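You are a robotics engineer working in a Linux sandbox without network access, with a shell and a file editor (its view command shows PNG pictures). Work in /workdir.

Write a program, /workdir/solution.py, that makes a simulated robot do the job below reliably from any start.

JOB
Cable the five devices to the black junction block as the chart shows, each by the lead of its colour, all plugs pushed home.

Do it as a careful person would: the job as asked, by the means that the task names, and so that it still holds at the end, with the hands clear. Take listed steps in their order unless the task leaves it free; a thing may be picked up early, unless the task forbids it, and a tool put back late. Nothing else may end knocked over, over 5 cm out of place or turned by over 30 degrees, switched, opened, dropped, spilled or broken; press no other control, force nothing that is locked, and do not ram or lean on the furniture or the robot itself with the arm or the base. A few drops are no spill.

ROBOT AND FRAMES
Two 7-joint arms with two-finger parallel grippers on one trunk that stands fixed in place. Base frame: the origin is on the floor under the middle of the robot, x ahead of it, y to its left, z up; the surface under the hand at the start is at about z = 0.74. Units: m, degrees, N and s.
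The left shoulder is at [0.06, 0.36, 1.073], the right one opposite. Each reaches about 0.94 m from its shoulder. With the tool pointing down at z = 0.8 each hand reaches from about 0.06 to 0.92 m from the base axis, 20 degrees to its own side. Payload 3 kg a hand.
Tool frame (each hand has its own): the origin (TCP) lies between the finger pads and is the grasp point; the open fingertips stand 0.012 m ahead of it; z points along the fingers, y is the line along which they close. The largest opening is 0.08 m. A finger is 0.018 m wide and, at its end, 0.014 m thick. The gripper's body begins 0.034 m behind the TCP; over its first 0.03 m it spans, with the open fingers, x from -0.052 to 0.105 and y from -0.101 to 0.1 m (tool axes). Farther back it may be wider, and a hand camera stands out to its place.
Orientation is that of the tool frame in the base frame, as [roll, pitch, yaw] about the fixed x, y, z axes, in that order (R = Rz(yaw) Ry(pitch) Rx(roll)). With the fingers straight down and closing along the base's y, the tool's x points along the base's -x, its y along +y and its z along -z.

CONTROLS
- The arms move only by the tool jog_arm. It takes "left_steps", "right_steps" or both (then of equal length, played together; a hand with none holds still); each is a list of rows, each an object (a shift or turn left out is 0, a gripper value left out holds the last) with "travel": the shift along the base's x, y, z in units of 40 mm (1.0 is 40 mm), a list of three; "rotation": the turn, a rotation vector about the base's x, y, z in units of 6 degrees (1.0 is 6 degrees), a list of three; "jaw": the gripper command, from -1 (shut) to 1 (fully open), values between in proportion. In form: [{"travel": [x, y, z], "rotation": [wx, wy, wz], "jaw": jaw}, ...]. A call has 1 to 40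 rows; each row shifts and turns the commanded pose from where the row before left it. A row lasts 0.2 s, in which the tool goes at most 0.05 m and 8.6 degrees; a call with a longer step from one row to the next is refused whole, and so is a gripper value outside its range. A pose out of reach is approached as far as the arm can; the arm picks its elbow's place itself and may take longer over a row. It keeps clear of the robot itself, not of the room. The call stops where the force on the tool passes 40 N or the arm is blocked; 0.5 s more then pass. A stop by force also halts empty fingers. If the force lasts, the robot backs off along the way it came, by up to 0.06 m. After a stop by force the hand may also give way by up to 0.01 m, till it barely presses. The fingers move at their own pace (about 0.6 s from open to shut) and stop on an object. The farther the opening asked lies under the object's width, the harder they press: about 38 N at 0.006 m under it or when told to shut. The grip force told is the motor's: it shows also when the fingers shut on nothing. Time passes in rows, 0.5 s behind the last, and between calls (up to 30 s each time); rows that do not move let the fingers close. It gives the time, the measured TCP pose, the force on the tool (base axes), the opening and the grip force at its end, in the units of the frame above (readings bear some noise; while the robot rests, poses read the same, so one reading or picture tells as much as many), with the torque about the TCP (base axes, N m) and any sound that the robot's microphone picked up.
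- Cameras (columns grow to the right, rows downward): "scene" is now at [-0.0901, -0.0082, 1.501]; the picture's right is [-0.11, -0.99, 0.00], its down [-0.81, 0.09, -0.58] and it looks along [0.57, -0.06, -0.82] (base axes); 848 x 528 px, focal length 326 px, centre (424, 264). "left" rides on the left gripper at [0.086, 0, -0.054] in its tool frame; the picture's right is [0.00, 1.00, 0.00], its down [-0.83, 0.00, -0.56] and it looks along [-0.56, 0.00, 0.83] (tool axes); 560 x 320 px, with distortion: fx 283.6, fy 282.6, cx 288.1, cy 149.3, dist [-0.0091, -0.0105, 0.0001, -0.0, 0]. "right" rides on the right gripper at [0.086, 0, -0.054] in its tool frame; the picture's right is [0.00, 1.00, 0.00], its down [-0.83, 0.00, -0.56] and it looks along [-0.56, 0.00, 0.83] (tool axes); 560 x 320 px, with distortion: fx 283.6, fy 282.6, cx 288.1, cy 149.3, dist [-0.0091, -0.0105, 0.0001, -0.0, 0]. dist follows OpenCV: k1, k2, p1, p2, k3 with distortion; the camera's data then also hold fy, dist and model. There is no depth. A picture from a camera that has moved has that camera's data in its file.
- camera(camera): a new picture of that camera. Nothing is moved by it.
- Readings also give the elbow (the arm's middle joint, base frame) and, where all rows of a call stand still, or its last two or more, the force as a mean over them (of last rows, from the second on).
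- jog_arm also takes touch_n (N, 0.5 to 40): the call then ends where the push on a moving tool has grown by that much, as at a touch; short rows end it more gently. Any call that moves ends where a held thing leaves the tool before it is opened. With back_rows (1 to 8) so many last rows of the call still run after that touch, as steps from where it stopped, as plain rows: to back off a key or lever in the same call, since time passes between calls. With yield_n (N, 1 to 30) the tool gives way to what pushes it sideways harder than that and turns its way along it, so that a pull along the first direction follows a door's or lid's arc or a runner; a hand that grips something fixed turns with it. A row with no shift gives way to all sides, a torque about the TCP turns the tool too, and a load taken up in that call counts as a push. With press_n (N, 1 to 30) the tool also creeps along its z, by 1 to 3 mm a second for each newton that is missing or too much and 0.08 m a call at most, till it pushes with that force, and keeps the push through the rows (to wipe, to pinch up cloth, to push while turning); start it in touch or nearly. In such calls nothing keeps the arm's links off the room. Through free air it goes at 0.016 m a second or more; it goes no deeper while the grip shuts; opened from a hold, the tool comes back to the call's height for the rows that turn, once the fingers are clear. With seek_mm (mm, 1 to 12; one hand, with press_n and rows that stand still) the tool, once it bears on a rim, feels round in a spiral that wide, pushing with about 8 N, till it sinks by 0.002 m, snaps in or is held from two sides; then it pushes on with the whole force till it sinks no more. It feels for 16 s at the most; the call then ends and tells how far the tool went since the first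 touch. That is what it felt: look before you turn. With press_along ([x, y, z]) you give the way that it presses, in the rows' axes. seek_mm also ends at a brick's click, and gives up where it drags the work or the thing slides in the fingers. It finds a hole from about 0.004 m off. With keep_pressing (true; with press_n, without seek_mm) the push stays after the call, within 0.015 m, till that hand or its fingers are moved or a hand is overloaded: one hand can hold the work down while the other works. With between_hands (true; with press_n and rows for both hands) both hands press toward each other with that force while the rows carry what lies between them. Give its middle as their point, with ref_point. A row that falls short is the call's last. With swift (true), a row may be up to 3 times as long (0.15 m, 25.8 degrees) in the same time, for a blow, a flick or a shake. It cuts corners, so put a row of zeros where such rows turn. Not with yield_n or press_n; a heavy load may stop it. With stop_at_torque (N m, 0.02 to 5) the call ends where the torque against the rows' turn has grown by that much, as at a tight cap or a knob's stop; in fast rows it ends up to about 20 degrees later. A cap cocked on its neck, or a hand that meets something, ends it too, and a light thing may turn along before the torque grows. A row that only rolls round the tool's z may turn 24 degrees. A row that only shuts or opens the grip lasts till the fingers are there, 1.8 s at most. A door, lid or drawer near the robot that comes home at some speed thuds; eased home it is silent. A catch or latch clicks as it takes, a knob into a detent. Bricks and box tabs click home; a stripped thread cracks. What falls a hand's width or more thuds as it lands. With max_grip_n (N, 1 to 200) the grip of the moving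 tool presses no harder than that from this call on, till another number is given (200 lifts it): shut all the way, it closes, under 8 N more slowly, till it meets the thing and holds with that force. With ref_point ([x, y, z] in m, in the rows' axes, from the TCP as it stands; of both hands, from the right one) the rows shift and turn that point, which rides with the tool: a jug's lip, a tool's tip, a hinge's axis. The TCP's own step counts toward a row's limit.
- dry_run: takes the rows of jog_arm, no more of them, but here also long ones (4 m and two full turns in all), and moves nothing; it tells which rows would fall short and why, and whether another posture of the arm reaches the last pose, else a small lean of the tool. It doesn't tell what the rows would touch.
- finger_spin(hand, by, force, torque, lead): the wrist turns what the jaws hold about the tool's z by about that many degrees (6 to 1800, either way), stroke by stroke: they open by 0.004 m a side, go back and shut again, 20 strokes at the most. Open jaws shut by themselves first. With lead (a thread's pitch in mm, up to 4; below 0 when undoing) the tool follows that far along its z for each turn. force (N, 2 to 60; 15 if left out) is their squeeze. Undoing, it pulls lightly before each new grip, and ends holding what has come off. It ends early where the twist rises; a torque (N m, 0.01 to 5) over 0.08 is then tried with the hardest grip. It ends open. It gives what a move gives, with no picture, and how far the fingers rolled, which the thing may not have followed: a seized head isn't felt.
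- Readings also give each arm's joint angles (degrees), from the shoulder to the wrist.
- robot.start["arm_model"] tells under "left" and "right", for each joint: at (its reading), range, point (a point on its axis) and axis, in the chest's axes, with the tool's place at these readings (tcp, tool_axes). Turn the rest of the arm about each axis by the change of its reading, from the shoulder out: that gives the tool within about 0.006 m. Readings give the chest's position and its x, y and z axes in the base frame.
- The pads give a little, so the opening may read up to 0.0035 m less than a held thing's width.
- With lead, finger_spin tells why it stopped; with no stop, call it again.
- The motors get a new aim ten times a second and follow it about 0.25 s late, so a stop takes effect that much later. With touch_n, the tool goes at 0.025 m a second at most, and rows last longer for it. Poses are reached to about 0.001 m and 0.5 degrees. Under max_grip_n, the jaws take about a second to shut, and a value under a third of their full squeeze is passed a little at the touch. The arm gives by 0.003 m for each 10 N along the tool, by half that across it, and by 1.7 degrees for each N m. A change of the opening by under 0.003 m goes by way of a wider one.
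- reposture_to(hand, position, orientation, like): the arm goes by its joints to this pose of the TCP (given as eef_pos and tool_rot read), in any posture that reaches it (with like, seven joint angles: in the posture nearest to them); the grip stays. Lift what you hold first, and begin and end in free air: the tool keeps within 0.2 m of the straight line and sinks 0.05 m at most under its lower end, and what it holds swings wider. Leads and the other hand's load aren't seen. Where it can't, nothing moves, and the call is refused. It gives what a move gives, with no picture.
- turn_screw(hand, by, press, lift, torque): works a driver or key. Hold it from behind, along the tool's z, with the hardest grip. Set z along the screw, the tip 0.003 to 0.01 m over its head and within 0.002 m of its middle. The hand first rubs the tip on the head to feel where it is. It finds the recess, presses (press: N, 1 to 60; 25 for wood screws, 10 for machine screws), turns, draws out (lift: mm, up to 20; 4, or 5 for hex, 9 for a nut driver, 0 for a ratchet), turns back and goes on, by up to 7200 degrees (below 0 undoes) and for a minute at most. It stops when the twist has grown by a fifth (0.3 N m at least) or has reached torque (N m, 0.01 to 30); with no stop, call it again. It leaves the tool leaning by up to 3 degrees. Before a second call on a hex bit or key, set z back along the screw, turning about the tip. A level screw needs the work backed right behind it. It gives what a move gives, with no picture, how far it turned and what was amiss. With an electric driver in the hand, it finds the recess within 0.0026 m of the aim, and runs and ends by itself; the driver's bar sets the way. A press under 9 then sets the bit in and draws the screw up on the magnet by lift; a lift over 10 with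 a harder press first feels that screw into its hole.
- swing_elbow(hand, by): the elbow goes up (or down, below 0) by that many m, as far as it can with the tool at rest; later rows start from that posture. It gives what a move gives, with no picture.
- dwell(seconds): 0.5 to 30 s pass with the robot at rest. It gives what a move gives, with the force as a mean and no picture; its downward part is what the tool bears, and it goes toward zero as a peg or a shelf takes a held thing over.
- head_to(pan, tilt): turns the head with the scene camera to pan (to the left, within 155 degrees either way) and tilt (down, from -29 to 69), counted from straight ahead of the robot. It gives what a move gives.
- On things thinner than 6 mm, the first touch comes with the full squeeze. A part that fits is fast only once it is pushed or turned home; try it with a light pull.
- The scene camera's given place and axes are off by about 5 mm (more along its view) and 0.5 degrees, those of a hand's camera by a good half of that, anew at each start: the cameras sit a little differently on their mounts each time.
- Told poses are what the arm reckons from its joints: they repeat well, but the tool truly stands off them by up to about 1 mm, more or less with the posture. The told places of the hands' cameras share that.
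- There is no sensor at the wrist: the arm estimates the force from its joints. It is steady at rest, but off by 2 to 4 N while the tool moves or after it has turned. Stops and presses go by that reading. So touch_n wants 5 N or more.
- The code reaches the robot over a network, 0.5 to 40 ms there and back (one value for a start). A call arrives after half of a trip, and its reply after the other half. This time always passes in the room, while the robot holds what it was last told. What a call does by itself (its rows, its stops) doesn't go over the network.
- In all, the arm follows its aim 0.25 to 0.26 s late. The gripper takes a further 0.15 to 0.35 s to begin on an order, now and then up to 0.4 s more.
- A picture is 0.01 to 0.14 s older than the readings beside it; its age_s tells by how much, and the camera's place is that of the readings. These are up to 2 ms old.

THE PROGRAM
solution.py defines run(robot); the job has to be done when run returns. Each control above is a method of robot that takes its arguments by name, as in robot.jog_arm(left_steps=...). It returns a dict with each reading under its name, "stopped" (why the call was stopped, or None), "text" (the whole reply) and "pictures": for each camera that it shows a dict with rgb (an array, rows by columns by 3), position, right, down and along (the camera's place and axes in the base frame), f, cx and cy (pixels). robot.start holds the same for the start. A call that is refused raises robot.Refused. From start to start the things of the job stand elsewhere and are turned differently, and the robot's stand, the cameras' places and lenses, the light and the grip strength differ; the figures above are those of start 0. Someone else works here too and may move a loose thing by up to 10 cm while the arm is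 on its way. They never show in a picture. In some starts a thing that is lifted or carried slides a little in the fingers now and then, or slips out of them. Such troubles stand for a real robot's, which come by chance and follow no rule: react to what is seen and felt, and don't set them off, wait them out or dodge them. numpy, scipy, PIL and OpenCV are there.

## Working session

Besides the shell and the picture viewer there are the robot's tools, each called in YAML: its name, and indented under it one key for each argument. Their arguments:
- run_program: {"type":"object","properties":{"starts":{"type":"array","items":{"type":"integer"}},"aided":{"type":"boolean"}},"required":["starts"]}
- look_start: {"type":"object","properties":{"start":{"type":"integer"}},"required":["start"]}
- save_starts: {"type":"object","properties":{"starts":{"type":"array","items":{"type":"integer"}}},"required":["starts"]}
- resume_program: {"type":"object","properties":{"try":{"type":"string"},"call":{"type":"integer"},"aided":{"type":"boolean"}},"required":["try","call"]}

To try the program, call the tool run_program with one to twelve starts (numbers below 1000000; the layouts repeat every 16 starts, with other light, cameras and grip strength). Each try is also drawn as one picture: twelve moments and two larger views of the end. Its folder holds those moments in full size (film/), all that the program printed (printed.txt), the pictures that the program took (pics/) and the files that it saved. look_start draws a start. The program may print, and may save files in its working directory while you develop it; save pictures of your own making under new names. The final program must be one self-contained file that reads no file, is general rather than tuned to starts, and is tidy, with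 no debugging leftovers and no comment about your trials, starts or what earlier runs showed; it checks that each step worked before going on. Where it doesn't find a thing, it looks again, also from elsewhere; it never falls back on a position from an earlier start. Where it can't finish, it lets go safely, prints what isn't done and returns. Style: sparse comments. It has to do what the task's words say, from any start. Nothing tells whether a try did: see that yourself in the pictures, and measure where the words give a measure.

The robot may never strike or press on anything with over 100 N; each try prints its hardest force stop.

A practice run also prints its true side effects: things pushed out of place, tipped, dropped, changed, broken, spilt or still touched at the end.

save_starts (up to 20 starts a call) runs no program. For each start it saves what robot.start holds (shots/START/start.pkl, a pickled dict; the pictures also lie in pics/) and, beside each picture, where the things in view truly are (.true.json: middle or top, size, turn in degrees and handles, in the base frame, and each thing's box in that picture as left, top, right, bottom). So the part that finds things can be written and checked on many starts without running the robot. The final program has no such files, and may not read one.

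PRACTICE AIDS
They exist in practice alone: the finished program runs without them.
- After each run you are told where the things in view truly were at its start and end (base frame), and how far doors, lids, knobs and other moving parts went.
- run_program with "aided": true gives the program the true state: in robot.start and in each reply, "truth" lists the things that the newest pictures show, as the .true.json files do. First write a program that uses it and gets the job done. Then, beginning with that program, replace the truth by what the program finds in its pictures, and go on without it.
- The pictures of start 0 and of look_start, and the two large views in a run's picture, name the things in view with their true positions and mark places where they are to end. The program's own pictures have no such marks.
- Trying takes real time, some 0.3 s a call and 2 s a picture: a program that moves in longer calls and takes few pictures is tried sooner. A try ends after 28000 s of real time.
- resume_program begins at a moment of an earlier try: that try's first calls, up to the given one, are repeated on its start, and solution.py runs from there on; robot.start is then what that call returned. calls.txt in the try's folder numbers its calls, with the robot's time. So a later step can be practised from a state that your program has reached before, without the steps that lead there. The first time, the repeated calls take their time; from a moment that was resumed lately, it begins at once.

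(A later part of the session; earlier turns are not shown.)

```bash
cd /workdir; cat src/d_job.py
```

```text
EASY_JOINTS = (0.0, -20.0, 0.0, 140.0, 0.0, 70.0, 0.0)
OPEN = 0.08
LANE = (0.05, 0.58)
SLIDE, CARRY = 0.03, 0.06


class Pick:
    """A plug to take with one hand: to push it into its socket or, if the grasp doesn't allow that, to lay it on a spot."""

    def __init__(self, hand, plug, socket, grasp, spot=None, lift=0.022):
        self.hand, self.plug, self.socket, self.grasp, self.spot, self.lift = hand, plug, socket, grasp, spot, lift


def from_shoulder(hand, pos):
    return (pos - [0.06, 0.36 * SIDE[hand], 0]) * [1, 1, 0]


def cramped(hand, grasp):
    """Whether the hand would lean inward close to its own shoulder, which winds its wrist up."""
    return SIDE[hand] * grasp.yaw < -45 and np.linalg.norm(from_shoulder(hand, grasp.pos)) < 0.41


def roomy(hand, pos):
    """That place, or the nearest one for which the arm needn't fold up entirely."""
    offset = from_shoulder(hand, pos)
    return pos + max(0.29 - np.linalg.norm(offset), 0) * unit(offset)


class Job:
    def __init__(self, robot):
        self.arms = Arms(robot)
        self.mount = {hand: np.zeros(3) for hand in HANDS}
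        self.row, self.rough_row, self.sockets, self.ends = None, None, [], {}
        self.benches, self.overview, self.loose = {}, None, []
        self.scan_shift = 0.0
        self.setbacks = collections.Counter()

    def look(self, hand):
        return correct(self.arms.look(hand), self.mount[hand])

    def clear(self, pos, rot, opening):
        return not collides(pos, rot, opening, self.row, self.sockets)

    def near_hand(self, pos):
        return "left" if self.row.side(pos) > 0 else "right"

    def mate(self, socket):
        return next(s for s in self.ends[socket.colour] if s is not socket)

    @staticmethod
    def parked(hand):
        return np.array([0.42, 0.6 * SIDE[hand], 1.08]), tool_rot(0, 0), OPEN

    def raised(self, hand, height=0.1):
        pos, rot = self.arms.aim[hand]
        back = np.clip(0.06 - self.row.depth(pos), 0, 0.2 * height)
        return pos + max(TABLE + height - pos[2], 0) * UP - back * self.row.ahead, rot

    def climb(self, hand):
        """Brings a hand above the devices. With its wrist bent back it only gets there if the fingers tip forward."""
        pos, rot = self.raised(hand, 0.33)
        tip = Rotation.from_euler("y", -40 * (self.arms.joints(hand)[5] < -25), degrees=True).as_matrix()
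        self.arms.move({hand: [(pos, tip @ rot)]})

    def withdraw(self, variant=0):
        """Both hands up to where they overlook the bench, in an easy posture."""
        depth, side, z = ((0.19, 0.3, 1.055), (0.16, 0.2, 1.02), (0.21, 0.42, 1.08))[variant % 3]
        poses = {hand: (self.row.at(depth, side * SIDE[hand], z), tool_rot(0, -15), OPEN) for hand in HANDS}
        self.arms.move({hand: [self.raised(hand), poses[hand]] for hand in HANDS})
        for hand in HANDS:
            if not self.arms.is_at(hand, poses[hand], 0.02) or np.abs(self.arms.joints(hand) - EASY_JOINTS).max() > 50:
                if self.arms.pose(hand)[0][2] < 1.0:
                    self.climb(hand)
                self.arms.reposture(hand, poses[hand], EASY_JOINTS)
        if min(map(self.arms.width, HANDS)) < OPEN - 0.003:
            self.arms.move({hand: [OPEN] for hand in HANDS})

    def scan_row(self):
        views = {hand: [] for hand in HANDS}
        for sides in ((0.32, 0.0), (0.16, -0.16), (0.0, -0.32)):
            self.arms.move({hand: [(self.rough_row.at(0.065, side + self.scan_shift, TABLE + 0.13), tool_rot(self.rough_row.yaw, 13), OPEN)]
                            for hand, side in zip(HANDS, sides)})
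            for hand in HANDS:
                views[hand].append(self.arms.look(hand))
        return views

    def measure_sockets(self):
        views = self.scan_row()
        for hand in HANDS:
            self.mount[hand] = mount_error(views[hand] + [View(self.arms.robot.start["pictures"][hand])])
            for view in views[hand]:
                correct(view, self.mount[hand])
        rows = fit_row(views, self.row)
        sockets = find_sockets(views, rows) if rows else []
        if sorted(s.on_block for s in sockets) != [False] * 5 + [True] * 5:
            return False
        self.row, self.sockets = rows["left"], sockets
        return True

    def learn_chart(self, scene):
        height, width = scene.rgb.shape[:2]
        upper = scene.rgb[:height // 2 + 20, width // 5:-width // 5]
        self.ends = read_chart(cv2.resize(upper, None, fx=1.5, fy=1.5, interpolation=cv2.INTER_CUBIC), self.sockets)
        for hand, depth, side in (("left", 0.13, 0.03), ("right", 0.13, -0.1), ("left", 0.08, 0.15)):
            if not self.ends:
                self.withdraw()
                self.arms.move(self.alone({hand: [(self.row.at(depth, side, 1.17), tool_rot(0, 32))]}))
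                self.ends = read_chart(cv2.rotate(self.look(hand).rgb, cv2.ROTATE_180), self.sockets)
        for colour, pair in (self.ends or {}).items():
            for socket in pair:
                socket.colour = colour
        return bool(self.ends)

    def learn_layout(self):
        for pan, tilt, shift in ((0, 48, 0.0), (10, 44, 0.025), (-10, 52, -0.025)):
            self.scan_shift = shift
            self.arms.move(self.alone({}))
            self.arms.note(self.arms.call("head_to", pan=pan, tilt=tilt))
            scene = self.arms.look("scene")
            self.row = self.rough_row = find_block(scene)
            if self.row:
                if self.measure_sockets() and self.learn_chart(scene):
                    return True
                self.withdraw()
        return False

    def is_loose(self, plug):
        return not any(s.home and s.colour == plug.colour and self.row.depth(plug.pos) < 0.025
                       and abs(self.row.side(plug.pos) - s.side) < 0.04 and abs(plug.way @ self.row.left) < 0.6 for s in self.sockets)

    def survey(self, variant):
        """Finds the loose plugs. Returns the colours of which it sees more than there should be."""
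        self.withdraw(variant)
        self.benches = {hand: Bench(self.look(hand), self.row, (0, 0.31), sides) for hand, sides in zip(HANDS, ((-0.09, 0.63), (-0.68, 0.09)))}
        self.overview = Overview(*self.benches.values())
        found = [p for p in distinct([p for bench in self.benches.values() for p in bench.plugs()]) if self.is_loose(p)]
        self.loose, surplus = [], []
        for colour, pair in self.ends.items():
            same = [p for p in found if p.colour == colour and p.score > 0.55]
            wanted = sum(not s.home for s in pair)
            self.loose += same[:wanted]
            if any(p.score > 0.68 for p in same[wanted:]):
                surplus.append(colour)
        return surplus

    def twin(self, plug):
        return next((p for p in self.loose if p.colour == plug.colour and p is not plug), None)

    def socket_for(self, plug):
        free = sorted((s for s in self.ends[plug.colour] if not s.home), key=lambda s: s.side)
        leftward = plug.pos - self.twin(plug).pos if self.twin(plug) else plug.way
        return free[-1] if leftward @ self.row.left > 0 else free[0]

    def bench_of(self, plug):
        return self.benches[self.near_hand(plug.pos)]

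    def failures(self, socket):
        return sum(self.setbacks[socket, kind] for kind in Grasp.WIDTHS)

    def unseen(self):
        """The open sockets whose plugs weren't found."""
        return [s for s in self.sockets if not s.home and s not in map(self.socket_for, self.loose)]

    def cable(self, colour):
        return [spot for hand, bench in self.benches.items() for spot in bench.cable(colour)
                if self.near_hand(spot.pos) == hand and self.row.depth(spot.pos) > 0.01]

    def lane(self, own, wish, side, start=None):
        """The depth near `wish` at which other leads leave a free way out to that side, and a cost if it is tight."""
        depths = np.arange(0.125, 0.261, 0.005)
        ends = self.row.at(depths[:, None], side, TABLE + RADIUS)
        lanes = np.linspace(ends - 0.56 * np.sign(side) * self.row.left if start is None else start, ends, 100, axis=1)
        room = self.overview.read(self.overview.room(own), lanes).min(1)
        off = depths - min(wish, 0.235)
        best = np.argmin(np.maximum(-off, 3 * off) + 4 * np.maximum(0.045 - room, 0) + 10 * np.maximum(0.022 - room, 0))
        return depths[best], 60 * max(0.022 - room[best], 0)

    def lay(self, hand, plug, depth, side, lift):
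        """A pick, as yet without a grasp, that lays a plug along the row, pointing to that hand's side."""
        spot = Plug(plug.colour, self.row.at(depth, side, TABLE + RADIUS), self.row.yaw + 90 * SIDE[hand])
        return Pick(hand, plug, self.socket_for(plug), None, spot, lift)

    def pull(self, hand, plug, own, side):
        """A plan to slide a lead along the bench by one plug."""
        depth, tight = self.lane(own, self.row.depth(plug.pos) + 0.02, side, plug.pos + 0.03 * plug.way)
        return tight, [self.lay(hand, plug, depth, side, SLIDE)]

    def sorting_plans(self):
        """Costs and picks that bring a lead toward a lane of its own on its device's side.

        Leads that are plugged in from where they lie would hook together and end up taut.
        """
        pairs = {p.colour: (p, self.twin(p)) for p in self.loose if self.twin(p) and self.row.side(p.pos) > self.row.side(self.twin(p).pos)}
        above = {colour: set(self.overview.covers(left, right.pos)) for colour, (left, right) in pairs.items()}
        for _ in pairs:
            above = {colour: upper.union(*(above.get(c, ()) for c in upper)) for colour, upper in above.items()}
        for colour, pair in pairs.items():
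            way = np.sign(self.ends[colour][0].side)
            depths, sides = np.array([self.row.depth(p.pos) for p in pair]), sorted(way * np.array(LANE), reverse=True)
            in_place = all(abs(self.row.side(p.pos) - side) < 0.06 for p, side in zip(pair, sides)) and 0.11 < min(depths) and max(depths) < 0.28
            if self.setbacks[colour, "lane"] >= 4 or (in_place and not any(colour in upper for upper in above.values())):
                continue
            base = 0.5 * self.setbacks[colour, "lane"] - depths.sum()
            loaded, at_edge = base + 4 * len(above[colour] - {colour}), max(depths) > 0.24
            depth, tight = self.lane(pair, depths.mean() + 0.07, way * LANE[1])
            yield loaded + tight + at_edge, [self.lay(hand, p, depth, side, CARRY) for hand, p, side in zip(HANDS, pair, sides)]
            for hand, plug in zip(HANDS, pair):
                leading = SIDE[hand] == way
                side = SIDE[hand] * min(SIDE[hand] * self.row.side(plug.pos) + (1 if leading else 0.12), LANE[1])
                tight, picks = self.pull(hand, plug, pair, side)
                if np.linalg.norm(picks[0].spot.pos - plug.pos) > 0.03:
                    yield loaded + tight + (1 - at_edge if leading else 3.5), picks
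                yield loaded + 6 + 5 * self.row.depth(plug.pos), [Pick(None, plug, self.socket_for(plug), None)]
            # Two leads that are twisted together are pulled apart lengthwise.
            for other in above[colour] - {colour}:
                if colour in above.get(other, ()):
                    left, right = (self.pull(hand, plug, pair + pairs[other], SIDE[hand] * LANE[1])
                                   for hand, plug in zip(HANDS, (pair[0], pairs[other][1])))
                    yield loaded - 3 - 0.5 * way + left[0] + right[0], left[1] + right[1]

    def with_grasp(self, plan, grasps):
        """The plan with the best grasp within reach. A pinched plug may drop out when it is carried, so not near the edge."""
        exposed = plan.lift == CARRY and self.row.depth(plan.plug.pos) > 0.2
        picks = (Pick(plan.hand, plan.plug, plan.socket, grasp, plan.spot, plan.lift) for grasp in grasps if not (grasp.pinch and exposed))
        return next(filter(self.in_reach, picks), None)

    def choose_lead(self):
        """The next picks in sorting the leads, the harder grasp first, or None when that is done."""
        grasps = {p: self.options(p, self.socket_for(p), self.bench_of(p), self.loose, False) for p in self.loose}
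        hardship = {p: max(own[0].cost - 2.2, 0) if own else np.inf for p, own in grasps.items()}
        for _, plans in sorted(self.sorting_plans(), key=lambda c: c[0] + sum(hardship[plan.plug] for plan in c[1] if plan.hand)):
            picks = [self.with_grasp(plan, grasps[plan.plug]) if plan.hand else plan for plan in plans]
            if all(picks):
                for colour in {pick.plug.colour for pick in picks}:
                    self.setbacks[colour, "lane"] += 0.5
                return sorted(picks, key=lambda pick: -pick.grasp.cost if pick.grasp else 0)
        return None

    def order_cost(self, plug, socket):
        """Each lead gets one end plugged in, the nearest first. Then the loops are closed from the block outward, so that none hooks another."""
        depth, mate, twin = self.row.depth(plug.pos), self.mate(socket), self.twin(plug)
        if depth < 0.055:
            return 4 * depth - 0.6
        low, high = sorted((socket.side, mate.side if mate.home else socket.side))
        if mate.home:
            device = self.ends[plug.colour][0]
            cost = 4.2 + 3 * sum(0 < other.side / device.side < 1 for other, _ in self.ends.values() if not other.home)
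        else:
            block, device = (plug, twin or plug) if socket.on_block else (twin or plug, plug)
            # Folding a long way back pushes the free end ahead, which near the edge could send it over.
            risky = twin is not None and self.row.depth(device.pos) > 0.2 and np.linalg.norm(device.pos - self.ends[plug.colour][1].pos) < 0.415
            cost = 10 * self.row.depth(block.pos) + (0.5 if socket.on_block != risky else 3.5)
        for other in self.loose:
            if other.colour != plug.colour and low - 0.06 < self.row.side(other.pos) < high + 0.06:
                cost += np.interp(self.row.depth(other.pos), (0.12, 0.2, 0.26) if mate.home else (0.08, 0.13, 0.17), (3, 2, 0))
        return cost

    def options(self, plug, socket, bench, others, final=True):
        """The best grasp of each sort, cheapest first."""
        around = Surroundings(bench, plug, [p for p in others if p is not plug])
        best = {}
        for grasp in sorted((*side_grasps(plug, around), *end_grasps(plug, around), *corner_grasps(plug, around)), key=lambda g: g.cost):
            grasp.cost += 0.8 * self.setbacks[socket, grasp.kind]
            if (final or not grasp.final) and grasp.cost < 7 and self.clear(*grasp.pose(), grasp.opening):
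                best.setdefault((grasp.kind, round(grasp.lean / 22), round(wrap(grasp.yaw - plug.yaw) / 100)), grasp)
        return sorted(best.values(), key=lambda g: g.cost)

    def hover(self, plug, grasp):
        poses = [(plug.pos + 0.112 * UP - back * heading(grasp.yaw), tool_rot(grasp.yaw, lean), OPEN)
< truncated lines 272-342 >
..._end) if near and costs[plug] > 0 else {}
            for upper in near:
                if covers.get(upper.colour, 1) < 0.2:
                    order[upper] = min(order[upper], max(costs[plug] - 0.5, 0))
                    order[plug] += 1
        return order

    def choose_plug(self):
        """The next pick for one hand. One without a grasp stands for a tug at the plug's cable."""
        choices = []
        at_edge = {p.colour for p in self.loose if self.row.depth(p.pos) > 0.22 and not any(s.home for s in self.ends[p.colour])}
        for plug, order in self.order().items():
            socket = self.socket_for(plug)
            # Moves that push a bight outward wait until no lead is left that it could sweep off the bench.
            wait = 10 * bool(at_edge - {plug.colour})
            for grasp, hand in itertools.product(self.options(plug, socket, self.bench_of(plug), self.loose), HANDS):
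                across = max(-SIDE[hand] * ((plug.pos + socket.pos)[1] / 2 if grasp.final else plug.pos[1]), 0)
                sweeps = self.mate(socket).home if grasp.final else plug.way @ self.row.ahead > 0.6
                if across < 0.45:
                    cost = order + wait * sweeps + 0.3 * grasp.cost + 0.4 * max(grasp.cost - 2.2, 0) + 2 * across
                    cost += 0.5 * cramped(hand, grasp)
                    choices.append((cost, Pick(hand, plug, socket, grasp)))
            cost = max(order, 0) + wait + 2.4 + self.setbacks[socket, "tug"] - 0.25 * min(self.failures(socket), 4)
            choices.append((cost, Pick(None, plug, socket, None)))
        return next(([pick] for _, pick in sorted(choices, key=lambda c: c[0]) if not pick.grasp or self.in_reach(pick)), None)

    def choose(self, patient):
        """First saves a lead that hangs over the edge, then sorts the leads, then plugs them in."""
        for socket in self.unseen():
            if self.setbacks[socket, "tug"] < 3 and any(self.row.depth(spot.pos) > 0.285 for spot in self.cable(socket.colour)):
                return [Pick(None, None, socket, None)]
        if not any(s.home for s in self.sockets):
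            picks = self.choose_lead()
            if picks or (patient and self.unseen()):
                return picks
        return self.choose_plug()

    def close_look(self, pick):
        """Finds the plug again from just above it, and settles the grasp."""
        plug, planned = pick.plug, pick.grasp
        if not self.arms.is_at(pick.hand, self.hover(plug, planned), 0.02):
            return None
        depth, side = self.row.depth(plug.pos), self.row.side(plug.pos)
        bench = Bench(self.look(pick.hand), self.row, (depth - 0.08, depth + 0.08), (side - 0.08, side + 0.08))
        seen = [p for p in distinct(bench.plugs() + [bench.fit(plug.colour, plug.pos)]) if self.is_loose(p)]
        same = [p for p in seen if p.colour == plug.colour and np.linalg.norm(p.pos - plug.pos) < 0.025 and p.way @ plug.way > 0.9]
        grasps = self.options(same[0], pick.socket, bench, [p for p in seen if p.score > 0.6], not pick.spot) if same else []
        picks = [Pick(pick.hand, same[0], pick.socket, grasp, pick.spot, pick.lift) for grasp in grasps
                 if abs(wrap(grasp.yaw - planned.yaw)) < 45 and grasp.cost < planned.cost + 2.5]
        return next((pick for pick in picks if self.in_reach(pick, hovering=True)), None)

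    def take(self, hand, grasp):
        """Comes down, shuts the fingers and checks the width. Lets go again if it is wrong."""
        move = self.arms.move
        for _ in range(2):
            narrowing = [(*grasp.pose(0.06), grasp.opening)] if self.arms.width(hand) > grasp.opening + 0.004 else []
            if move({hand: narrowing + [grasp.pose(0.02)]}):
                break
        else:
            return False
        self.lower(hand, grasp.pose())
        if not self.arms.is_at(hand, grasp.pose(), 0.0065):
            return False
        for _ in range(2):
            grasp.pos = self.arms.pose(hand)[0]
            for _ in range(3):
                if move({hand: [0.0]}, max_grip_n=12 if grasp.pinch else 200):
                    break
            grasp.width = self.arms.width(hand)
            if grasp.holds(grasp.width):
                return True
            move({hand: [grasp.opening]})
            if grasp.kind != "ends":
                break
            self.lower(hand, grasp.pose(0.0015 if grasp.width > 0.04 else -0.0025))
        return False

    def lower(self, hand, pose):
        for touch in (6, 9):
            self.arms.move({hand: [pose]}, step=0.008, touch_n=touch)
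            if self.arms.is_at(hand, pose, 0.003):
                break

    def put_down(self, grasps, paths):
        """Takes each hand along its path and lets go. True if all was still held when it came down."""
        holding = lambda hand: self.arms.width(hand) > 0.7 * Grasp.WIDTHS[grasps[hand].kind][0]
        if all(map(holding, paths)):
            self.arms.move({hand: path[:-1] for hand, path in paths.items()}, step=0.03)
        if "left the tool" in str(self.arms.now["stopped"]):
            self.arms.move({hand: [0.0] * 3 for hand in paths})
        held = [hand for hand in paths if holding(hand)]
        for hand in held:
            pos, rot = self.arms.aim[hand]
            pos = pos + max(self.row.depth(pos) - 0.265, 0) * self.row.ahead
            self.lower(hand, (np.append(pos[:2], paths[hand][-1][0][2]), rot))
        self.arms.move({hand: [grasp.opening] for hand, grasp in grasps.items()})
        return len(held) == len(paths)

    def push_home(self, hand, seat):
        """Pushes the held plug in, feeling for the hole if need be. True once its catch has snapped."""
        pos, rot = seat
        ahead, sounds = self.row.ahead, self.arms.sounds
        snaps = sounds["snap"]
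        home = lambda: sounds["snap"] > snaps and (pos - self.arms.pose(hand)[0]) @ ahead < 0.007
        self.arms.move({hand: [(pos + 0.011 * ahead, rot)]}, step=0.003, touch_n=20)
        for spiral in (6, 10):
            if home() or self.arms.width(hand) < 0.009:
                break
            pops = sounds["pop"]
            self.arms.move({hand: [(pos - 0.015 * ahead, rot)]}, step=0.01)
            snaps, sounds["pop"] = sounds["snap"], pops
            self.arms.note(self.arms.call("jog_arm", **{hand + "_steps": [{}] * 5}, press_n=18, seek_mm=spiral, press_along=list(ahead)))
        return home()

    def finish(self, pick, seat):
        """Pushes the plug home and lets go; if that fails, lays it down for another grasp."""
        hand, socket = pick.hand, pick.socket
        socket.home = seat is not None and self.push_home(hand, seat)
        socket.doubtful = False
        if socket.home:
            self.arms.move({hand: [0.03]})
            # A hand that can't rise straight may jostle the plug.
            socket.doubtful = not self.arms.move({hand: [self.raised(hand, 0.16)]}) and self.setbacks[socket, "retest"] < 2
        elif self.arms.width(hand) > 0.009:
            pos, rot = self.arms.aim[hand]
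            depth = self.row.depth(pos)
            out = [(pos - max(back - depth, 0) * self.row.ahead + up * UP, rot) for back, up in ((0.05, 0), (0.11, max(TABLE + 0.08 - pos[2], 0)))]
            self.put_down({hand: pick.grasp}, {hand: out + self.shift_path(pick)[-3:]})
        return socket.home

    def grip(self, planned):
        """Gets hold of all the plugs or of none. Returns the picks as they were taken."""
        self.arms.move(self.alone({pick.hand: [self.hover(pick.plug, pick.grasp)] for pick in planned}))
        picks = []
        for plan in planned:
            pick = self.close_look(plan)
            if not pick or not self.take(pick.hand, pick.grasp):
                grasp = (pick or plan).grasp
                self.setbacks[plan.socket, grasp.kind] += 1
                self.setbacks[plan.socket, "side"] += grasp.final and grasp.width is not None
                for taken in picks:
                    self.arms.move({taken.hand: [taken.grasp.opening]})
                return []
            picks.append(pick)
        return picks

    def attempt(self, planned):
        if not planned[0].grasp:
            return self.tug(planned[0].socket)
        picks = self.grip(planned)
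        if picks and picks[0].grasp.final:
            pick, path = picks[0], self.carry_path(picks[0])
            carried = self.arms.move({pick.hand: path[:-1]}) and pick.grasp.holds(self.arms.width(pick.hand))
            self.setbacks[pick.socket, "final"] += 0.4 * (not self.finish(pick, path[-1] if carried else None))
        elif picks:
            done = self.put_down({pick.hand: pick.grasp for pick in picks}, {pick.hand: self.shift_path(pick) for pick in picks})
            for pick in picks:
                for socket in self.ends[pick.plug.colour] if done else ():
                    self.forgive(socket)
                self.setbacks[pick.socket, pick.grasp.kind] += 0.3 if done else 0.7

    def forgive(self, socket):
        """Grasps that failed deserve another try once the plug lies elsewhere."""
        for kind in Grasp.WIDTHS:
            self.setbacks[socket, kind] *= 0.6

    def tug(self, socket):
        """Draws a lead out by its cable when its plug can't be seen or taken."""
        mate = self.mate(socket)
        self.setbacks[socket, "tug"] += 0.7
        plug = next((p for p in self.loose if p.colour == socket.colour and self.socket_for(p) is socket), None)
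        spots = [s for s in self.cable(socket.colour) if not (mate.home and np.linalg.norm(s.pos - mate.pos) < 0.16)]
        if not spots:
            return
        outward = lambda spot: np.linalg.norm(spot.pos - mate.pos) if mate.home else np.sign(socket.side - mate.side) * self.row.side(spot.pos)
        end = (plug or max(spots, key=lambda spot: outward(spot) + 200 * max(self.row.depth(spot.pos) - 0.28, 0))).pos
        choices = []
        for spot in sorted(spots, key=lambda s: np.linalg.norm(s.pos - end))[:14]:
            around = Surroundings(self.bench_of(spot), spot, self.loose)
            inward = spot.way * np.sign(spot.way @ (spot.pos - end) + 1e-6)
            shift = 0.04 * inward - np.clip(0.17 - self.row.depth(end), -0.11, 0.08) * self.row.ahead
            shift += max(self.row.depth(spot.pos + shift) - 0.24, 0) * self.row.ahead
            if mate.home and np.linalg.norm(spot.pos - end) > 0.12:
                # Drawn taut, the cable would pull its other plug out.
                before, after = ((pos - mate.pos) * [1, 1, 0] for pos in (spot.pos, spot.pos + shift))
                shift -= max(np.linalg.norm(after) - np.linalg.norm(before) - 0.01, 0) * unit(after)
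            tried = self.setbacks[socket, tuple(np.round(spot.pos / 0.03))]
            for grasp, hand in itertools.product(cable_grasps(spot, around), HANDS):
                across = max(-SIDE[hand] * spot.pos[1], 0)
                if self.clear(*grasp.pose(), grasp.opening) and across < 0.4:
                    choices.append((grasp.cost + 8 * np.linalg.norm(spot.pos - end) + 3 * across + tried, hand, spot, grasp, shift))
        for _, hand, spot, grasp, shift in sorted(choices, key=lambda c: c[0])[:60]:
            path = [grasp.pose(0.015)] + [(grasp.pos + shift + up * UP, grasp.rot) for up in (0.015, 0.008, 0.002)]
            if self.clear(*path[-1], grasp.opening) and self.arms.can_follow(self.alone({hand: [grasp.pose(0.1), grasp.pose()] + path})):
                self.setbacks[socket, tuple(np.round(spot.pos / 0.03))] += 1
                self.arms.move(self.alone({hand: [grasp.pose(0.1)]}))
                if self.take(hand, grasp) and self.put_down({hand: grasp}, {hand: path}):
                    self.forgive(socket)
                return

    def retest(self, socket):
        """Takes a plug that may have come loose and pushes it in anew; marks its socket as open if it is gone."""
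        hand = self.near_hand(socket.pos)
        pos, rot = self.seat(hand, socket, TIP + 0.004, 0.006, 20)
        grasp = Grasp("final", pos, self.row.yaw, 20, 0.03, 0)
        self.setbacks[socket, "retest"] += 1
        self.arms.move(self.alone({hand: [(pos + 0.09 * UP - 0.04 * self.row.ahead, rot)]}))
        if self.take(hand, grasp):
            lying = Plug(socket.colour, self.row.at(0.13, socket.side, TABLE + RADIUS), self.row.yaw)
            grasp.pos = lying.pos + 0.008 * UP - 0.004 * self.row.ahead
            self.finish(Pick(hand, lying, socket, grasp), (pos, rot))
        else:
            gone = grasp.width is not None and grasp.width < 0.009
            socket.home, socket.doubtful = not gone, not gone and self.setbacks[socket, "retest"] < 3

    def check_row(self):
        """Casts doubt on every socket that looks empty from close by."""
        views = [correct(view, self.mount[hand]) for hand, own in self.scan_row().items() for view in own]
        for socket in self.sockets:
            socket.doubtful |= socket.home and socket.looks_empty(views)

    def work(self):
        sounds = self.arms.sounds
        stuck = 0
        for _ in range(90):
            surplus = self.survey(stuck)
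            if sounds.pop("pop", 0):
                for socket in self.sockets:
                    socket.doubtful = socket.home
            waiting = [s for s in self.sockets if not s.home]
            if not waiting and not any(s.doubtful for s in self.sockets):
                self.check_row()
                if not any(s.doubtful for s in self.sockets):
                    break
            doubtful = [s for s in self.sockets if s.doubtful and (s.colour in surplus or not waiting)]
            for socket in doubtful:
                self.retest(socket)
                self.withdraw()
            picks = not doubtful and self.choose(stuck < 4)
            stuck = 0 if picks or doubtful else stuck + 1
            if picks:
                self.attempt(picks)
            elif stuck > 8:
                break
            elif stuck > 1:
                sought = self.unseen() or waiting
                self.tug(sought[stuck % len(sought)])
        self.withdraw()

    def let_go(self):
        for hand in HANDS:
            pos, rot = self.arms.aim[hand]
            if 0.001 < self.arms.width(hand) < 0.05:
                self.lower(hand, (np.append(pos[:2], TABLE + 0.025), rot))
                self.arms.move({hand: [self.arms.width(hand) + 0.016, (pos + 0.1 * UP, rot)]})


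def run(robot):
    job = Job(robot)
    try:
        if job.learn_layout():
            job.work()
    except robot.Refused as refusal:
        print("A move was refused:", refusal)
        job.let_go()
    if not job.ends:
        print("Not done: the sockets or the chart could not be made out, so no lead is plugged in.")
    for colour, pair in (job.ends or {}).items():
        for socket in pair:
            if not socket.home or socket.doubtful:
                print(f"Not done: the {colour} lead's {'block' if socket.on_block else 'device'} end.")
```

```bash
cd /workdir; sed -n 268,346p src/d_job.py; cat src/c_arms.py
```

```text
        return sorted(best.values(), key=lambda g: g.cost)

    def hover(self, plug, grasp):
        poses = [(plug.pos + 0.112 * UP - back * heading(grasp.yaw), tool_rot(grasp.yaw, lean), OPEN)
                 for back, lean in ((0.0, min(grasp.lean, 4)), (0.03, 8), (0.05, 14), (0.07, 20))]
        return next((pose for pose in poses if self.clear(*pose)), poses[-1])

    def seat(self, hand, socket, reach, rise, lean):
        """The hand's pose when a plug is home whose tip lies `reach` ahead of the TCP and `rise` under it."""
        return socket.place[hand] - (reach - NOSE_IN) * self.row.ahead + rise * UP, tool_rot(self.row.yaw, lean)

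    def carry_path(self, pick):
        grasp, offset = pick.grasp, pick.grasp.pos - pick.plug.pos
        pos, rot = self.seat(pick.hand, pick.socket, TIP - offset @ pick.plug.way, offset[2], grasp.lean)
        path = [grasp.pose(0.045)]
        if abs(grasp.yaw) > 120:
            path.append((path[0][0], tool_rot(np.sign(grasp.yaw) * 90, grasp.lean)))
        return path + [(pos - back * self.row.ahead + up * UP, rot) for back, up in ((0.075, 0.032), (0.035, 0.008), (0.019, 0), (0, 0))]

    def free_spot(self, plug, socket):
        """A place nearby where the plug would lie clear of the other leads, and that few of them bar."""
        bench = self.bench_of(plug)
        around = Surroundings(bench, plug, [p for p in self.loose if np.linalg.norm(p.pos - plug.pos) > 0.012])
        taken = (around.height > 0) & (cv2.dilate(bench.shares[plug.colour], disc(5)) < 0.3)
        room = cv2.distanceTransform((~taken & bench.seen).astype(np.uint8), cv2.DIST_L2, 3) / 1000
        spots = bench.points[::6, ::6]
        shift, depth, side = spots - plug.pos, self.row.depth(spots), self.row.side(spots)
        barred = cv2.blur(taken.astype(np.float32), (7, 7))
        crossed = np.mean([bench.read(barred, plug.pos + part * shift) for part in np.linspace(0.1, 1, 20)], 0)
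        base = (4 + 40 * crossed) * np.linalg.norm(shift, axis=2) + 4 * np.maximum(-shift @ plug.way, 0)
        base += 10 * np.maximum(depth - 0.2, 0) + 20 * np.maximum(0.37 - spots[..., 0], 0)
        base += 50 * np.maximum(np.abs(side) - 0.52, 0)
        if self.mate(socket).home:
            base += 100 * np.maximum(np.hypot(depth - 0.03, side - self.mate(socket).side) - 0.45, 0)
        best = np.inf, None
        for turn in (0, -20, 20, -40, 40):
            way = heading(plug.yaw + turn)
            lack = np.max([need - bench.read(room, spots + along * way) for along, need in ((-0.03, 0.012), (-0.003, 0.034), (0.025, 0.016))], 0)
            cost = base + 40 * np.maximum(lack, 0) + 100 * np.maximum(lack - 0.015, 0) + abs(turn) / 100 + 3 * max(-way @ self.row.ahead, 0)
            cost += 100 * np.maximum(np.interp(way @ self.row.ahead, (0.5, 0.95), (0.13, 0.085)) - depth, 0)
            if cost.min() < best[0]:
                best = cost.min(), Plug(plug.colour, spots[np.unravel_index(cost.argmin(), cost.shape)], plug.yaw + turn)
        return best[1]

    def shift_path(self, pick):
        plug, grasp, spot = pick.plug, pick.grasp, pick.spot or self.free_spot(pick.plug, pick.socket)
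        turn = Rotation.from_euler("z", spot.yaw - plug.yaw, degrees=True).as_matrix()
        pos, rot = spot.pos + turn @ (grasp.pos - plug.pos), turn @ grasp.rot
        if not self.clear(pos, rot, grasp.opening):
            rot = grasp.rot
        away = 0.5 * self.row.ahead * (self.row.depth(plug.pos) < 0.06)
        start, end = grasp.pos + pick.lift * (UP - away), pos + pick.lift * UP
        between = [(roomy(pick.hand, start + part * (end - start)), Rotation.from_matrix([grasp.rot, rot]).mean([1 - part, part]).as_matrix())
                   for part in (0.25, 0.5, 0.75)]
        return [(start, grasp.rot), *between, (end, rot), (pos + 0.01 * UP, rot), (pos, rot)]

    def alone(self, paths):
        """The paths, with a hand that has none sent out of the way."""
        return {hand: paths.get(hand, [self.parked(hand)]) for hand in HANDS}

    def in_reach(self, pick, hovering=False):
        """Whether the arm can follow the whole way of this pick, including the way back out."""
        path = self.carry_path(pick) if pick.grasp.final else self.shift_path(pick)
        route = [self.hover(pick.plug, pick.grasp), pick.grasp.pose(), *path, (path[-1][0] + 0.035 * UP, path[-1][1])]
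        return self.arms.can_follow(self.alone({pick.hand: route[hovering:]}))

    def order(self):
        """Each loose plug's place in the order. A loose lead that lies across it goes first, or it would be carried along."""
        costs = {plug: self.order_cost(plug, self.socket_for(plug)) for plug in self.loose}
        order = dict(costs)
        for plug in self.loose:
            mate = self.mate(self.socket_for(plug))
            far_end = self.row.at(0.07, mate.side, TABLE) if mate.home else (self.twin(plug) or plug).pos
            near = [p for p in self.loose if p.colour != plug.colour and self.twin(p) and np.linalg.norm(p.pos - plug.pos) < 0.2]
            covers = self.overview.covers(plug, far_end) if near and costs[plug] > 0 else {}
            for upper in near:
                if covers.get(upper.colour, 1) < 0.2:
                    order[upper] = min(order[upper], max(costs[plug] - 0.5, 0))
                    order[plug] += 1


class Arms:
    """Moves the hands along paths and keeps the latest readings.

    A path lists poses (position, rotation, and optionally an opening to take on the way) and bare openings.
    """

    def __init__(self, robot):
        self.robot = robot
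        self.now = robot.start
        self.aim = {hand: self.pose(hand) for hand in HANDS}
        self.sounds = collections.Counter()

    def call(self, name, **arguments):
        reply = getattr(self.robot, name)(**arguments)
        self.sounds.update(sound for sound in ("snap", "pop") if sound in str(reply.get("heard")))
        return reply

    def pose(self, hand):
        rot = Rotation.from_euler("xyz", self.now[hand + "_tool_rot"], degrees=True)
        return np.array(self.now[hand + "_eef_pos"], float), rot.as_matrix()

    def width(self, hand):
        return self.now[hand + "_width"]

    def joints(self, hand):
        return np.array(self.now[hand + "_joint angles"])

    def calls(self, paths, step):
        """The rows of the paths, in which the hands pass their waypoints together."""
        rows, at = {hand: [] for hand in paths}, dict(self.aim)
        for items in itertools.zip_longest(*paths.values()):
            poses = {hand: item if isinstance(item, tuple) else at[hand][:2] for hand, item in zip(paths, items)}
            shifts = {hand: pose[0] - at[hand][0] for hand, pose in poses.items()}
            spins = {hand: Rotation.from_matrix(pose[1] @ at[hand][1].T).as_rotvec(degrees=True) for hand, pose in poses.items()}
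            n = int(max(max(np.linalg.norm(shifts[hand]) / step, np.linalg.norm(spins[hand]) / (175 * max(step, 0.02))) for hand in paths)) + 1
            for hand, item in zip(paths, items):
                row = {"travel": list(shifts[hand] / n / 0.04), "rotation": list(spins[hand] / n / 6)} if isinstance(item, tuple) else {}
                row.update({"jaw": opening / 0.04 - 1 for opening in ([item] if np.isscalar(item) else poses[hand][2:])})
                rows[hand] += [row] * n
            at.update(poses)
        return [{hand + "_steps": own[first:first + 40] for hand, own in rows.items()} for first in range(0, max(map(len, rows.values())), 40)]

    def note(self, reply, goals=None):
        self.now = reply
        for hand in HANDS:
            pos, rot = self.pose(hand)
            goal = (goals or {}).get(hand, self.aim[hand])
            if reply["stopped"] or not self.is_at(hand, goal):
                self.aim[hand] = pos, rot
            else:
                self.aim[hand] = (pos + goal[0]) / 2, Rotation.from_matrix([rot, goal[1]]).mean().as_matrix()
        return reply

    def move(self, paths, step=0.048, **options):
        """Plays the paths together. True if every hand has arrived."""
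        for steps in self.calls(paths, step):
            reply = self.call("jog_arm", **steps, **options)
            if reply["stopped"]:
                break
        goals = {hand: item for hand, path in paths.items() for item in path if not np.isscalar(item)}
        self.note(reply, goals)
        return not reply["stopped"] and all(self.is_at(hand, goal) for hand, goal in goals.items())

    def can_follow(self, paths):
        try:
            return "fall short" not in self.call("dry_run", **self.calls(paths, 0.5)[0])["text"]
        except self.robot.Refused:
            return False

    def reposture(self, hand, pose, like):
        angles = Rotation.from_matrix(pose[1]).as_euler("xyz", degrees=True)
        try:
            self.note(self.call("reposture_to", hand=hand, position=list(pose[0]), orientation=list(angles), like=list(like)))
        except self.robot.Refused:
            return False
        self.aim[hand] = self.pose(hand)
        return self.is_at(hand, pose)

    def is_at(self, hand, goal, within=0.004):
        pos, rot = self.pose(hand)
        return np.linalg.norm(pos - goal[0]) < within and Rotation.from_matrix(rot @ goal[1].T).magnitude() < 12 * within

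    def look(self, camera):
        return View(self.call("camera", camera=camera)["pictures"][camera])
```

```bash
cd /workdir; cat src/a_geom.py src/b_row.py src/b_mount.py
```

```text
import collections
import itertools

import cv2
import numpy as np
from scipy import ndimage, optimize, sparse
from scipy.sparse import csgraph
from scipy.spatial.transform import Rotation

TABLE = 0.74
UP = np.array([0.0, 0.0, 1.0])
HANDS = ("left", "right")
SIDE = {"left": 1, "right": -1}


def unit(v):
    return np.asarray(v, float) / np.linalg.norm(v)


def heading(yaw):
    return np.array([np.cos(np.radians(yaw)), np.sin(np.radians(yaw)), 0.0])


def yaw_of(v):
    return float(np.degrees(np.arctan2(v[1], v[0])))


def wrap(angle):
    return (angle + 180.0) % 360.0 - 180.0


def tool_rot(yaw, lean):
    """Fingers down and leaning toward `yaw`, with the camera behind them."""
    return Rotation.from_euler("ZY", [yaw, -lean], degrees=True).as_matrix() @ np.diag([-1.0, 1.0, -1.0])


class View:
    """A picture with its camera."""

    def __init__(self, pic):
        self.rgb = np.ascontiguousarray(pic["rgb"])
        self.pos = np.array(pic["position"], float)
        self.axes = np.array([pic["right"], pic["down"], pic["along"]], float)
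        self.focal = np.array([pic["f"], pic.get("fy", pic["f"])], float)
        self.centre = np.array([pic["cx"], pic["cy"]], float)
        self.k = np.array(pic.get("dist", [0.0, 0.0]), float)[:2]
        self.hidden = np.zeros(self.rgb.shape[:2], np.uint8)

    def stretch(self, xy):
        r2 = np.minimum((xy ** 2).sum(-1, keepdims=True), 2.5)
        return 1 + self.k[0] * r2 + self.k[1] * r2 ** 2

    def project(self, points):
        c = (np.asarray(points) - self.pos) @ self.axes.T
        xy = c[..., :2] / np.maximum(c[..., 2:], 1e-4)
        return xy * self.stretch(xy) * self.focal + self.centre

    def ray(self, uv):
        seen = xy = (np.asarray(uv, float) - self.centre) / self.focal
        for _ in range(4):
            xy = seen / self.stretch(xy)
        return unit(np.append(xy, 1.0) @ self.axes)

    def sample(self, points):
        """Colours at a grid of points, and which of them the picture shows."""
        uv = self.project(points).astype(np.float32)
        rgb = cv2.remap(self.rgb, uv, None, cv2.INTER_LINEAR, borderMode=cv2.BORDER_REPLICATE)
        hidden = cv2.remap(self.hidden, uv, None, cv2.INTER_NEAREST, borderValue=1)
        return rgb.astype(np.float32), hidden == 0


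def grid(origin, down, right, rows, cols):
    """Points of a plane: origin + rows[i] * down + cols[j] * right."""
    return origin + np.asarray(rows)[:, None, None] * down + np.asarray(cols)[None, :, None] * right


def disc(size):
    return cv2.getStructuringElement(cv2.MORPH_ELLIPSE, (size, size))


def box_mean(image, r0, r1, c0, c1):
    """At each pixel, the mean over rows r0..r1 and columns c0..c1 counted from it."""
    mean = cv2.blur(image, (c1 - c0 + 1, r1 - r0 + 1), borderType=cv2.BORDER_REPLICATE)
    return ndimage.shift(mean, (-((r0 + r1 + 1) // 2), -((c0 + c1 + 1) // 2)), order=0, mode="nearest")


PITCH = 0.046


class Row:
    """The upright plane of the devices' faces; `ahead` points into it."""

    def __init__(self, centre, yaw):
        self.centre = np.array([centre[0], centre[1], 0.0])
        self.yaw = yaw
        self.ahead, self.left = heading(yaw), heading(yaw + 90)

    def at(self, depth, side, z):
        return self.centre - depth * self.ahead + side * self.left + z * UP

    def depth(self, points):
        return (self.centre - points) @ self.ahead

    def side(self, points):
        return (points - self.centre) @ self.left


def find_block(view):
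    """The row, roughly, from the five white labels of the junction block."""
    best, row = 0.6, None
    rows, cols = np.arange(0.35, 0.9, PITCH / 16), np.arange(-0.5, 0.5, PITCH / 16)
    for yaw in np.arange(-15, 15.1, 1.5):
        points = grid((TABLE + 0.066) * UP, heading(yaw), heading(yaw + 90), rows, cols)
        light = np.log(view.sample(points)[0].mean(2) + 20)
        label, gap = box_mean(light, -2, 2, -3, 3), box_mean(light, -2, 2, -2, 2)
        label = label - np.maximum(np.roll(gap, -8, 1), np.roll(gap, 8, 1))
        five = [np.roll(label, 16 * k, 1) for k in range(-2, 3)]
        score = np.mean(five, 0) + np.min(five, 0)
        if score.max() > best:
            best, row = score.max(), Row(points[np.unravel_index(score.argmax(), score.shape)], yaw)
    return row


def find_rings(view, row):
    """Points of the row's plane that the picture is round about."""
    px = 0.0005
    points = grid(row.at(0, row.side(view.pos), TABLE), UP, row.left, np.arange(0.008, 0.076, px), np.arange(-0.19, 0.19, px))
    rgb, seen = view.sample(points)
    tone = np.sqrt(rgb)
    radius = np.hypot(*np.mgrid[-24:25, -24:25])
    bands = [np.maximum(1 - np.abs(radius - r) / 2, 0) for r in range(8, 24, 2)]
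    whole = sum(bands)
    mean = cv2.filter2D(tone, -1, whole / whole.sum())
    spread = (cv2.filter2D(tone ** 2, -1, whole / whole.sum()) - mean ** 2).sum(2)
    rings = sum(float(band.sum() / whole.sum()) * (cv2.filter2D(tone, -1, band / band.sum()) - mean) ** 2 for band in bands)
    inside = cv2.erode(seen.astype(np.uint8), disc(41), borderValue=0)
    score = rings.sum(2) / (spread + 0.15) * inside
    peaks = np.argwhere((score == cv2.dilate(score, np.ones((61, 61)))) & (score > 0.45))
    return [points[i, j] for i, j in peaks]


def meeting_point(rays):
    across = [np.eye(3) - np.outer(way, way) for _, way in rays]
    point = np.linalg.solve(sum(across), sum(a @ start for a, (start, _) in zip(across, rays)))
    return point, max(np.linalg.norm(a @ (point - start)) for a, (start, _) in zip(across, rays))


def fit_row(views, row):
    """The row's plane as each hand measures it, from rings that it saw twice."""
    points = {}
    for hand, own in views.items():
        rings = [(view, point) for view in own for point in find_rings(view, row)]
        meetings = [meeting_point([(a.pos, unit(p - a.pos)), (b.pos, unit(q - b.pos))])
                    for (a, p), (b, q) in itertools.combinations(rings, 2) if a is not b and np.linalg.norm(p - q) < 0.03]
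        points[hand] = np.array([p for p, miss in meetings if miss < 0.002 and abs(row.depth(p)) < 0.035])
        if len(points[hand]) < 3:
            return None
    pairs = [p - q for p, q in itertools.permutations(np.vstack(list(points.values())), 2) if row.side(p) - row.side(q) > 0.15]
    turned = Row(row.centre, np.median([yaw_of(pair) - 90 for pair in pairs]) if pairs else row.yaw)
    return {hand: Row(turned.at(np.median(turned.depth(own)), 0, 0), turned.yaw) for hand, own in points.items()}


class Socket:
    """A socket, where each hand sees it, and the picture of its label."""

    def __init__(self, sightings, row):
        slant = lambda view, point: abs(row.side(point) - row.side(view.pos)) + 0.05
        mean = lambda some: np.average([p for _, _, p in some], 0, [slant(v, p) ** -2 for _, v, p in some])
        self.pos = mean(sightings)
        self.place = {hand: mean([s for s in sightings if s[0] == hand] or sightings) for hand in HANDS}
        self.side = row.side(self.pos)
        self.on_block = abs(self.side) < 2.6 * PITCH
        _, view, point = min(sightings, key=lambda s: slant(*s[1:]))
        half = 0.0105 if self.on_block else 0.0325
        patch = grid(point + 0.0245 * UP, -UP, -row.left, np.linspace(-0.0075, 0.0075, 31), np.arange(-half, half, 0.0005))
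        self.label = view.sample(patch)[0].mean(2)
        self.face = grid(point, UP, row.left, *[np.arange(-0.011, 0.011, 0.0005)] * 2)
        self.empty, self.seen_from = view.sample(self.face)[0].mean(2), view.pos
        self.colour = None
        self.home = self.doubtful = False

    def looks_empty(self, views):
        view = min(views, key=lambda v: np.linalg.norm(v.pos - self.seen_from))
        now = view.sample(self.face)[0].mean(2)
        return cv2.matchTemplate(now, self.empty[3:-3, 3:-3], cv2.TM_CCOEFF_NORMED).max() > 0.85


def find_sockets(views, rows):
    sightings = [(hand, view, point) for hand, own in views.items() for view in own for point in find_rings(view, rows[hand])]
    height = np.median([point[2] for _, _, point in sightings])
    row = rows["left"]
    sightings = sorted((s for s in sightings if abs(s[2][2] - height) < 0.004), key=lambda s: -row.side(s[2]))
    groups = []
    for sighting in sightings:
        if not groups or np.linalg.norm(groups[-1][-1][2] - sighting[2]) > 0.012:
            groups.append([])
        groups[-1].append(sighting)
    return [Socket(group, row) for group in groups]


PAD_OUTLINE = np.array([(396, 296), (512, 296), (590, 440), (578, 440), (518, 546), (428, 542), (406, 480), (416, 458),
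                        (388, 434), (380, 380), (384, 344), (402, 336)]) / 1000
FINGER_OUTLINE = np.array([(355, 275), (585, 275), (690, 410), (1150, 700), (355, 700)]) / 1000
PAD_DEPTH = 0.083


def mount_error(views):
    """Where a hand's camera truly sits (in its own axes), from where it sees the open fingers' pads."""
    px, corner = 0.002, np.array([0.24, 0.16])
    shape = np.zeros((260, 240), np.uint8)
    cv2.fillPoly(shape, [np.round((PAD_OUTLINE - corner) / px).astype(np.int32)], 1)
    edges = lambda image: cv2.GaussianBlur(image, (0, 0), 1.5) - cv2.GaussianBlur(image, (0, 0), 4)
    outline = -edges(shape.astype(np.float32))[55:-55, 55:-55]
    seen = []
    for side in (1, -1):
        planes = [grid(v.pos + v.axes[2], v.axes[1], side * v.axes[0], corner[1] + px * np.arange(260), corner[0] + px * np.arange(240))
                  for v in views]
        light = np.mean([np.log(v.sample(plane)[0].mean(2) + 15) for v, plane in zip(views, planes)], 0)
        match = cv2.matchTemplate(edges(light), outline, cv2.TM_CCORR)
        seen.append((np.array(np.unravel_index(match.argmax(), match.shape))[::-1] - 55) * px)
    middle = np.array([0.51, 0.43])
    wide, down = middle + np.mean(seen, 0)
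    depth = PAD_DEPTH * middle[0] / wide
    return np.array([(seen[1][0] - seen[0][0]) / 2 * depth, middle[1] * PAD_DEPTH - down * depth, PAD_DEPTH - depth])


def correct(view, error):
    """Puts a hand's camera at its true place and marks the open fingers as hidden."""
    fingers = [view.pos + PAD_DEPTH * np.insert(FINGER_OUTLINE * [side, 1], 2, 1, 1) @ view.axes for side in (1, -1)]
    view.pos = view.pos + error @ view.axes
    for finger in fingers:
        cv2.fillPoly(view.hidden, [view.project(finger).astype(np.int32)], 1)
    return view
```

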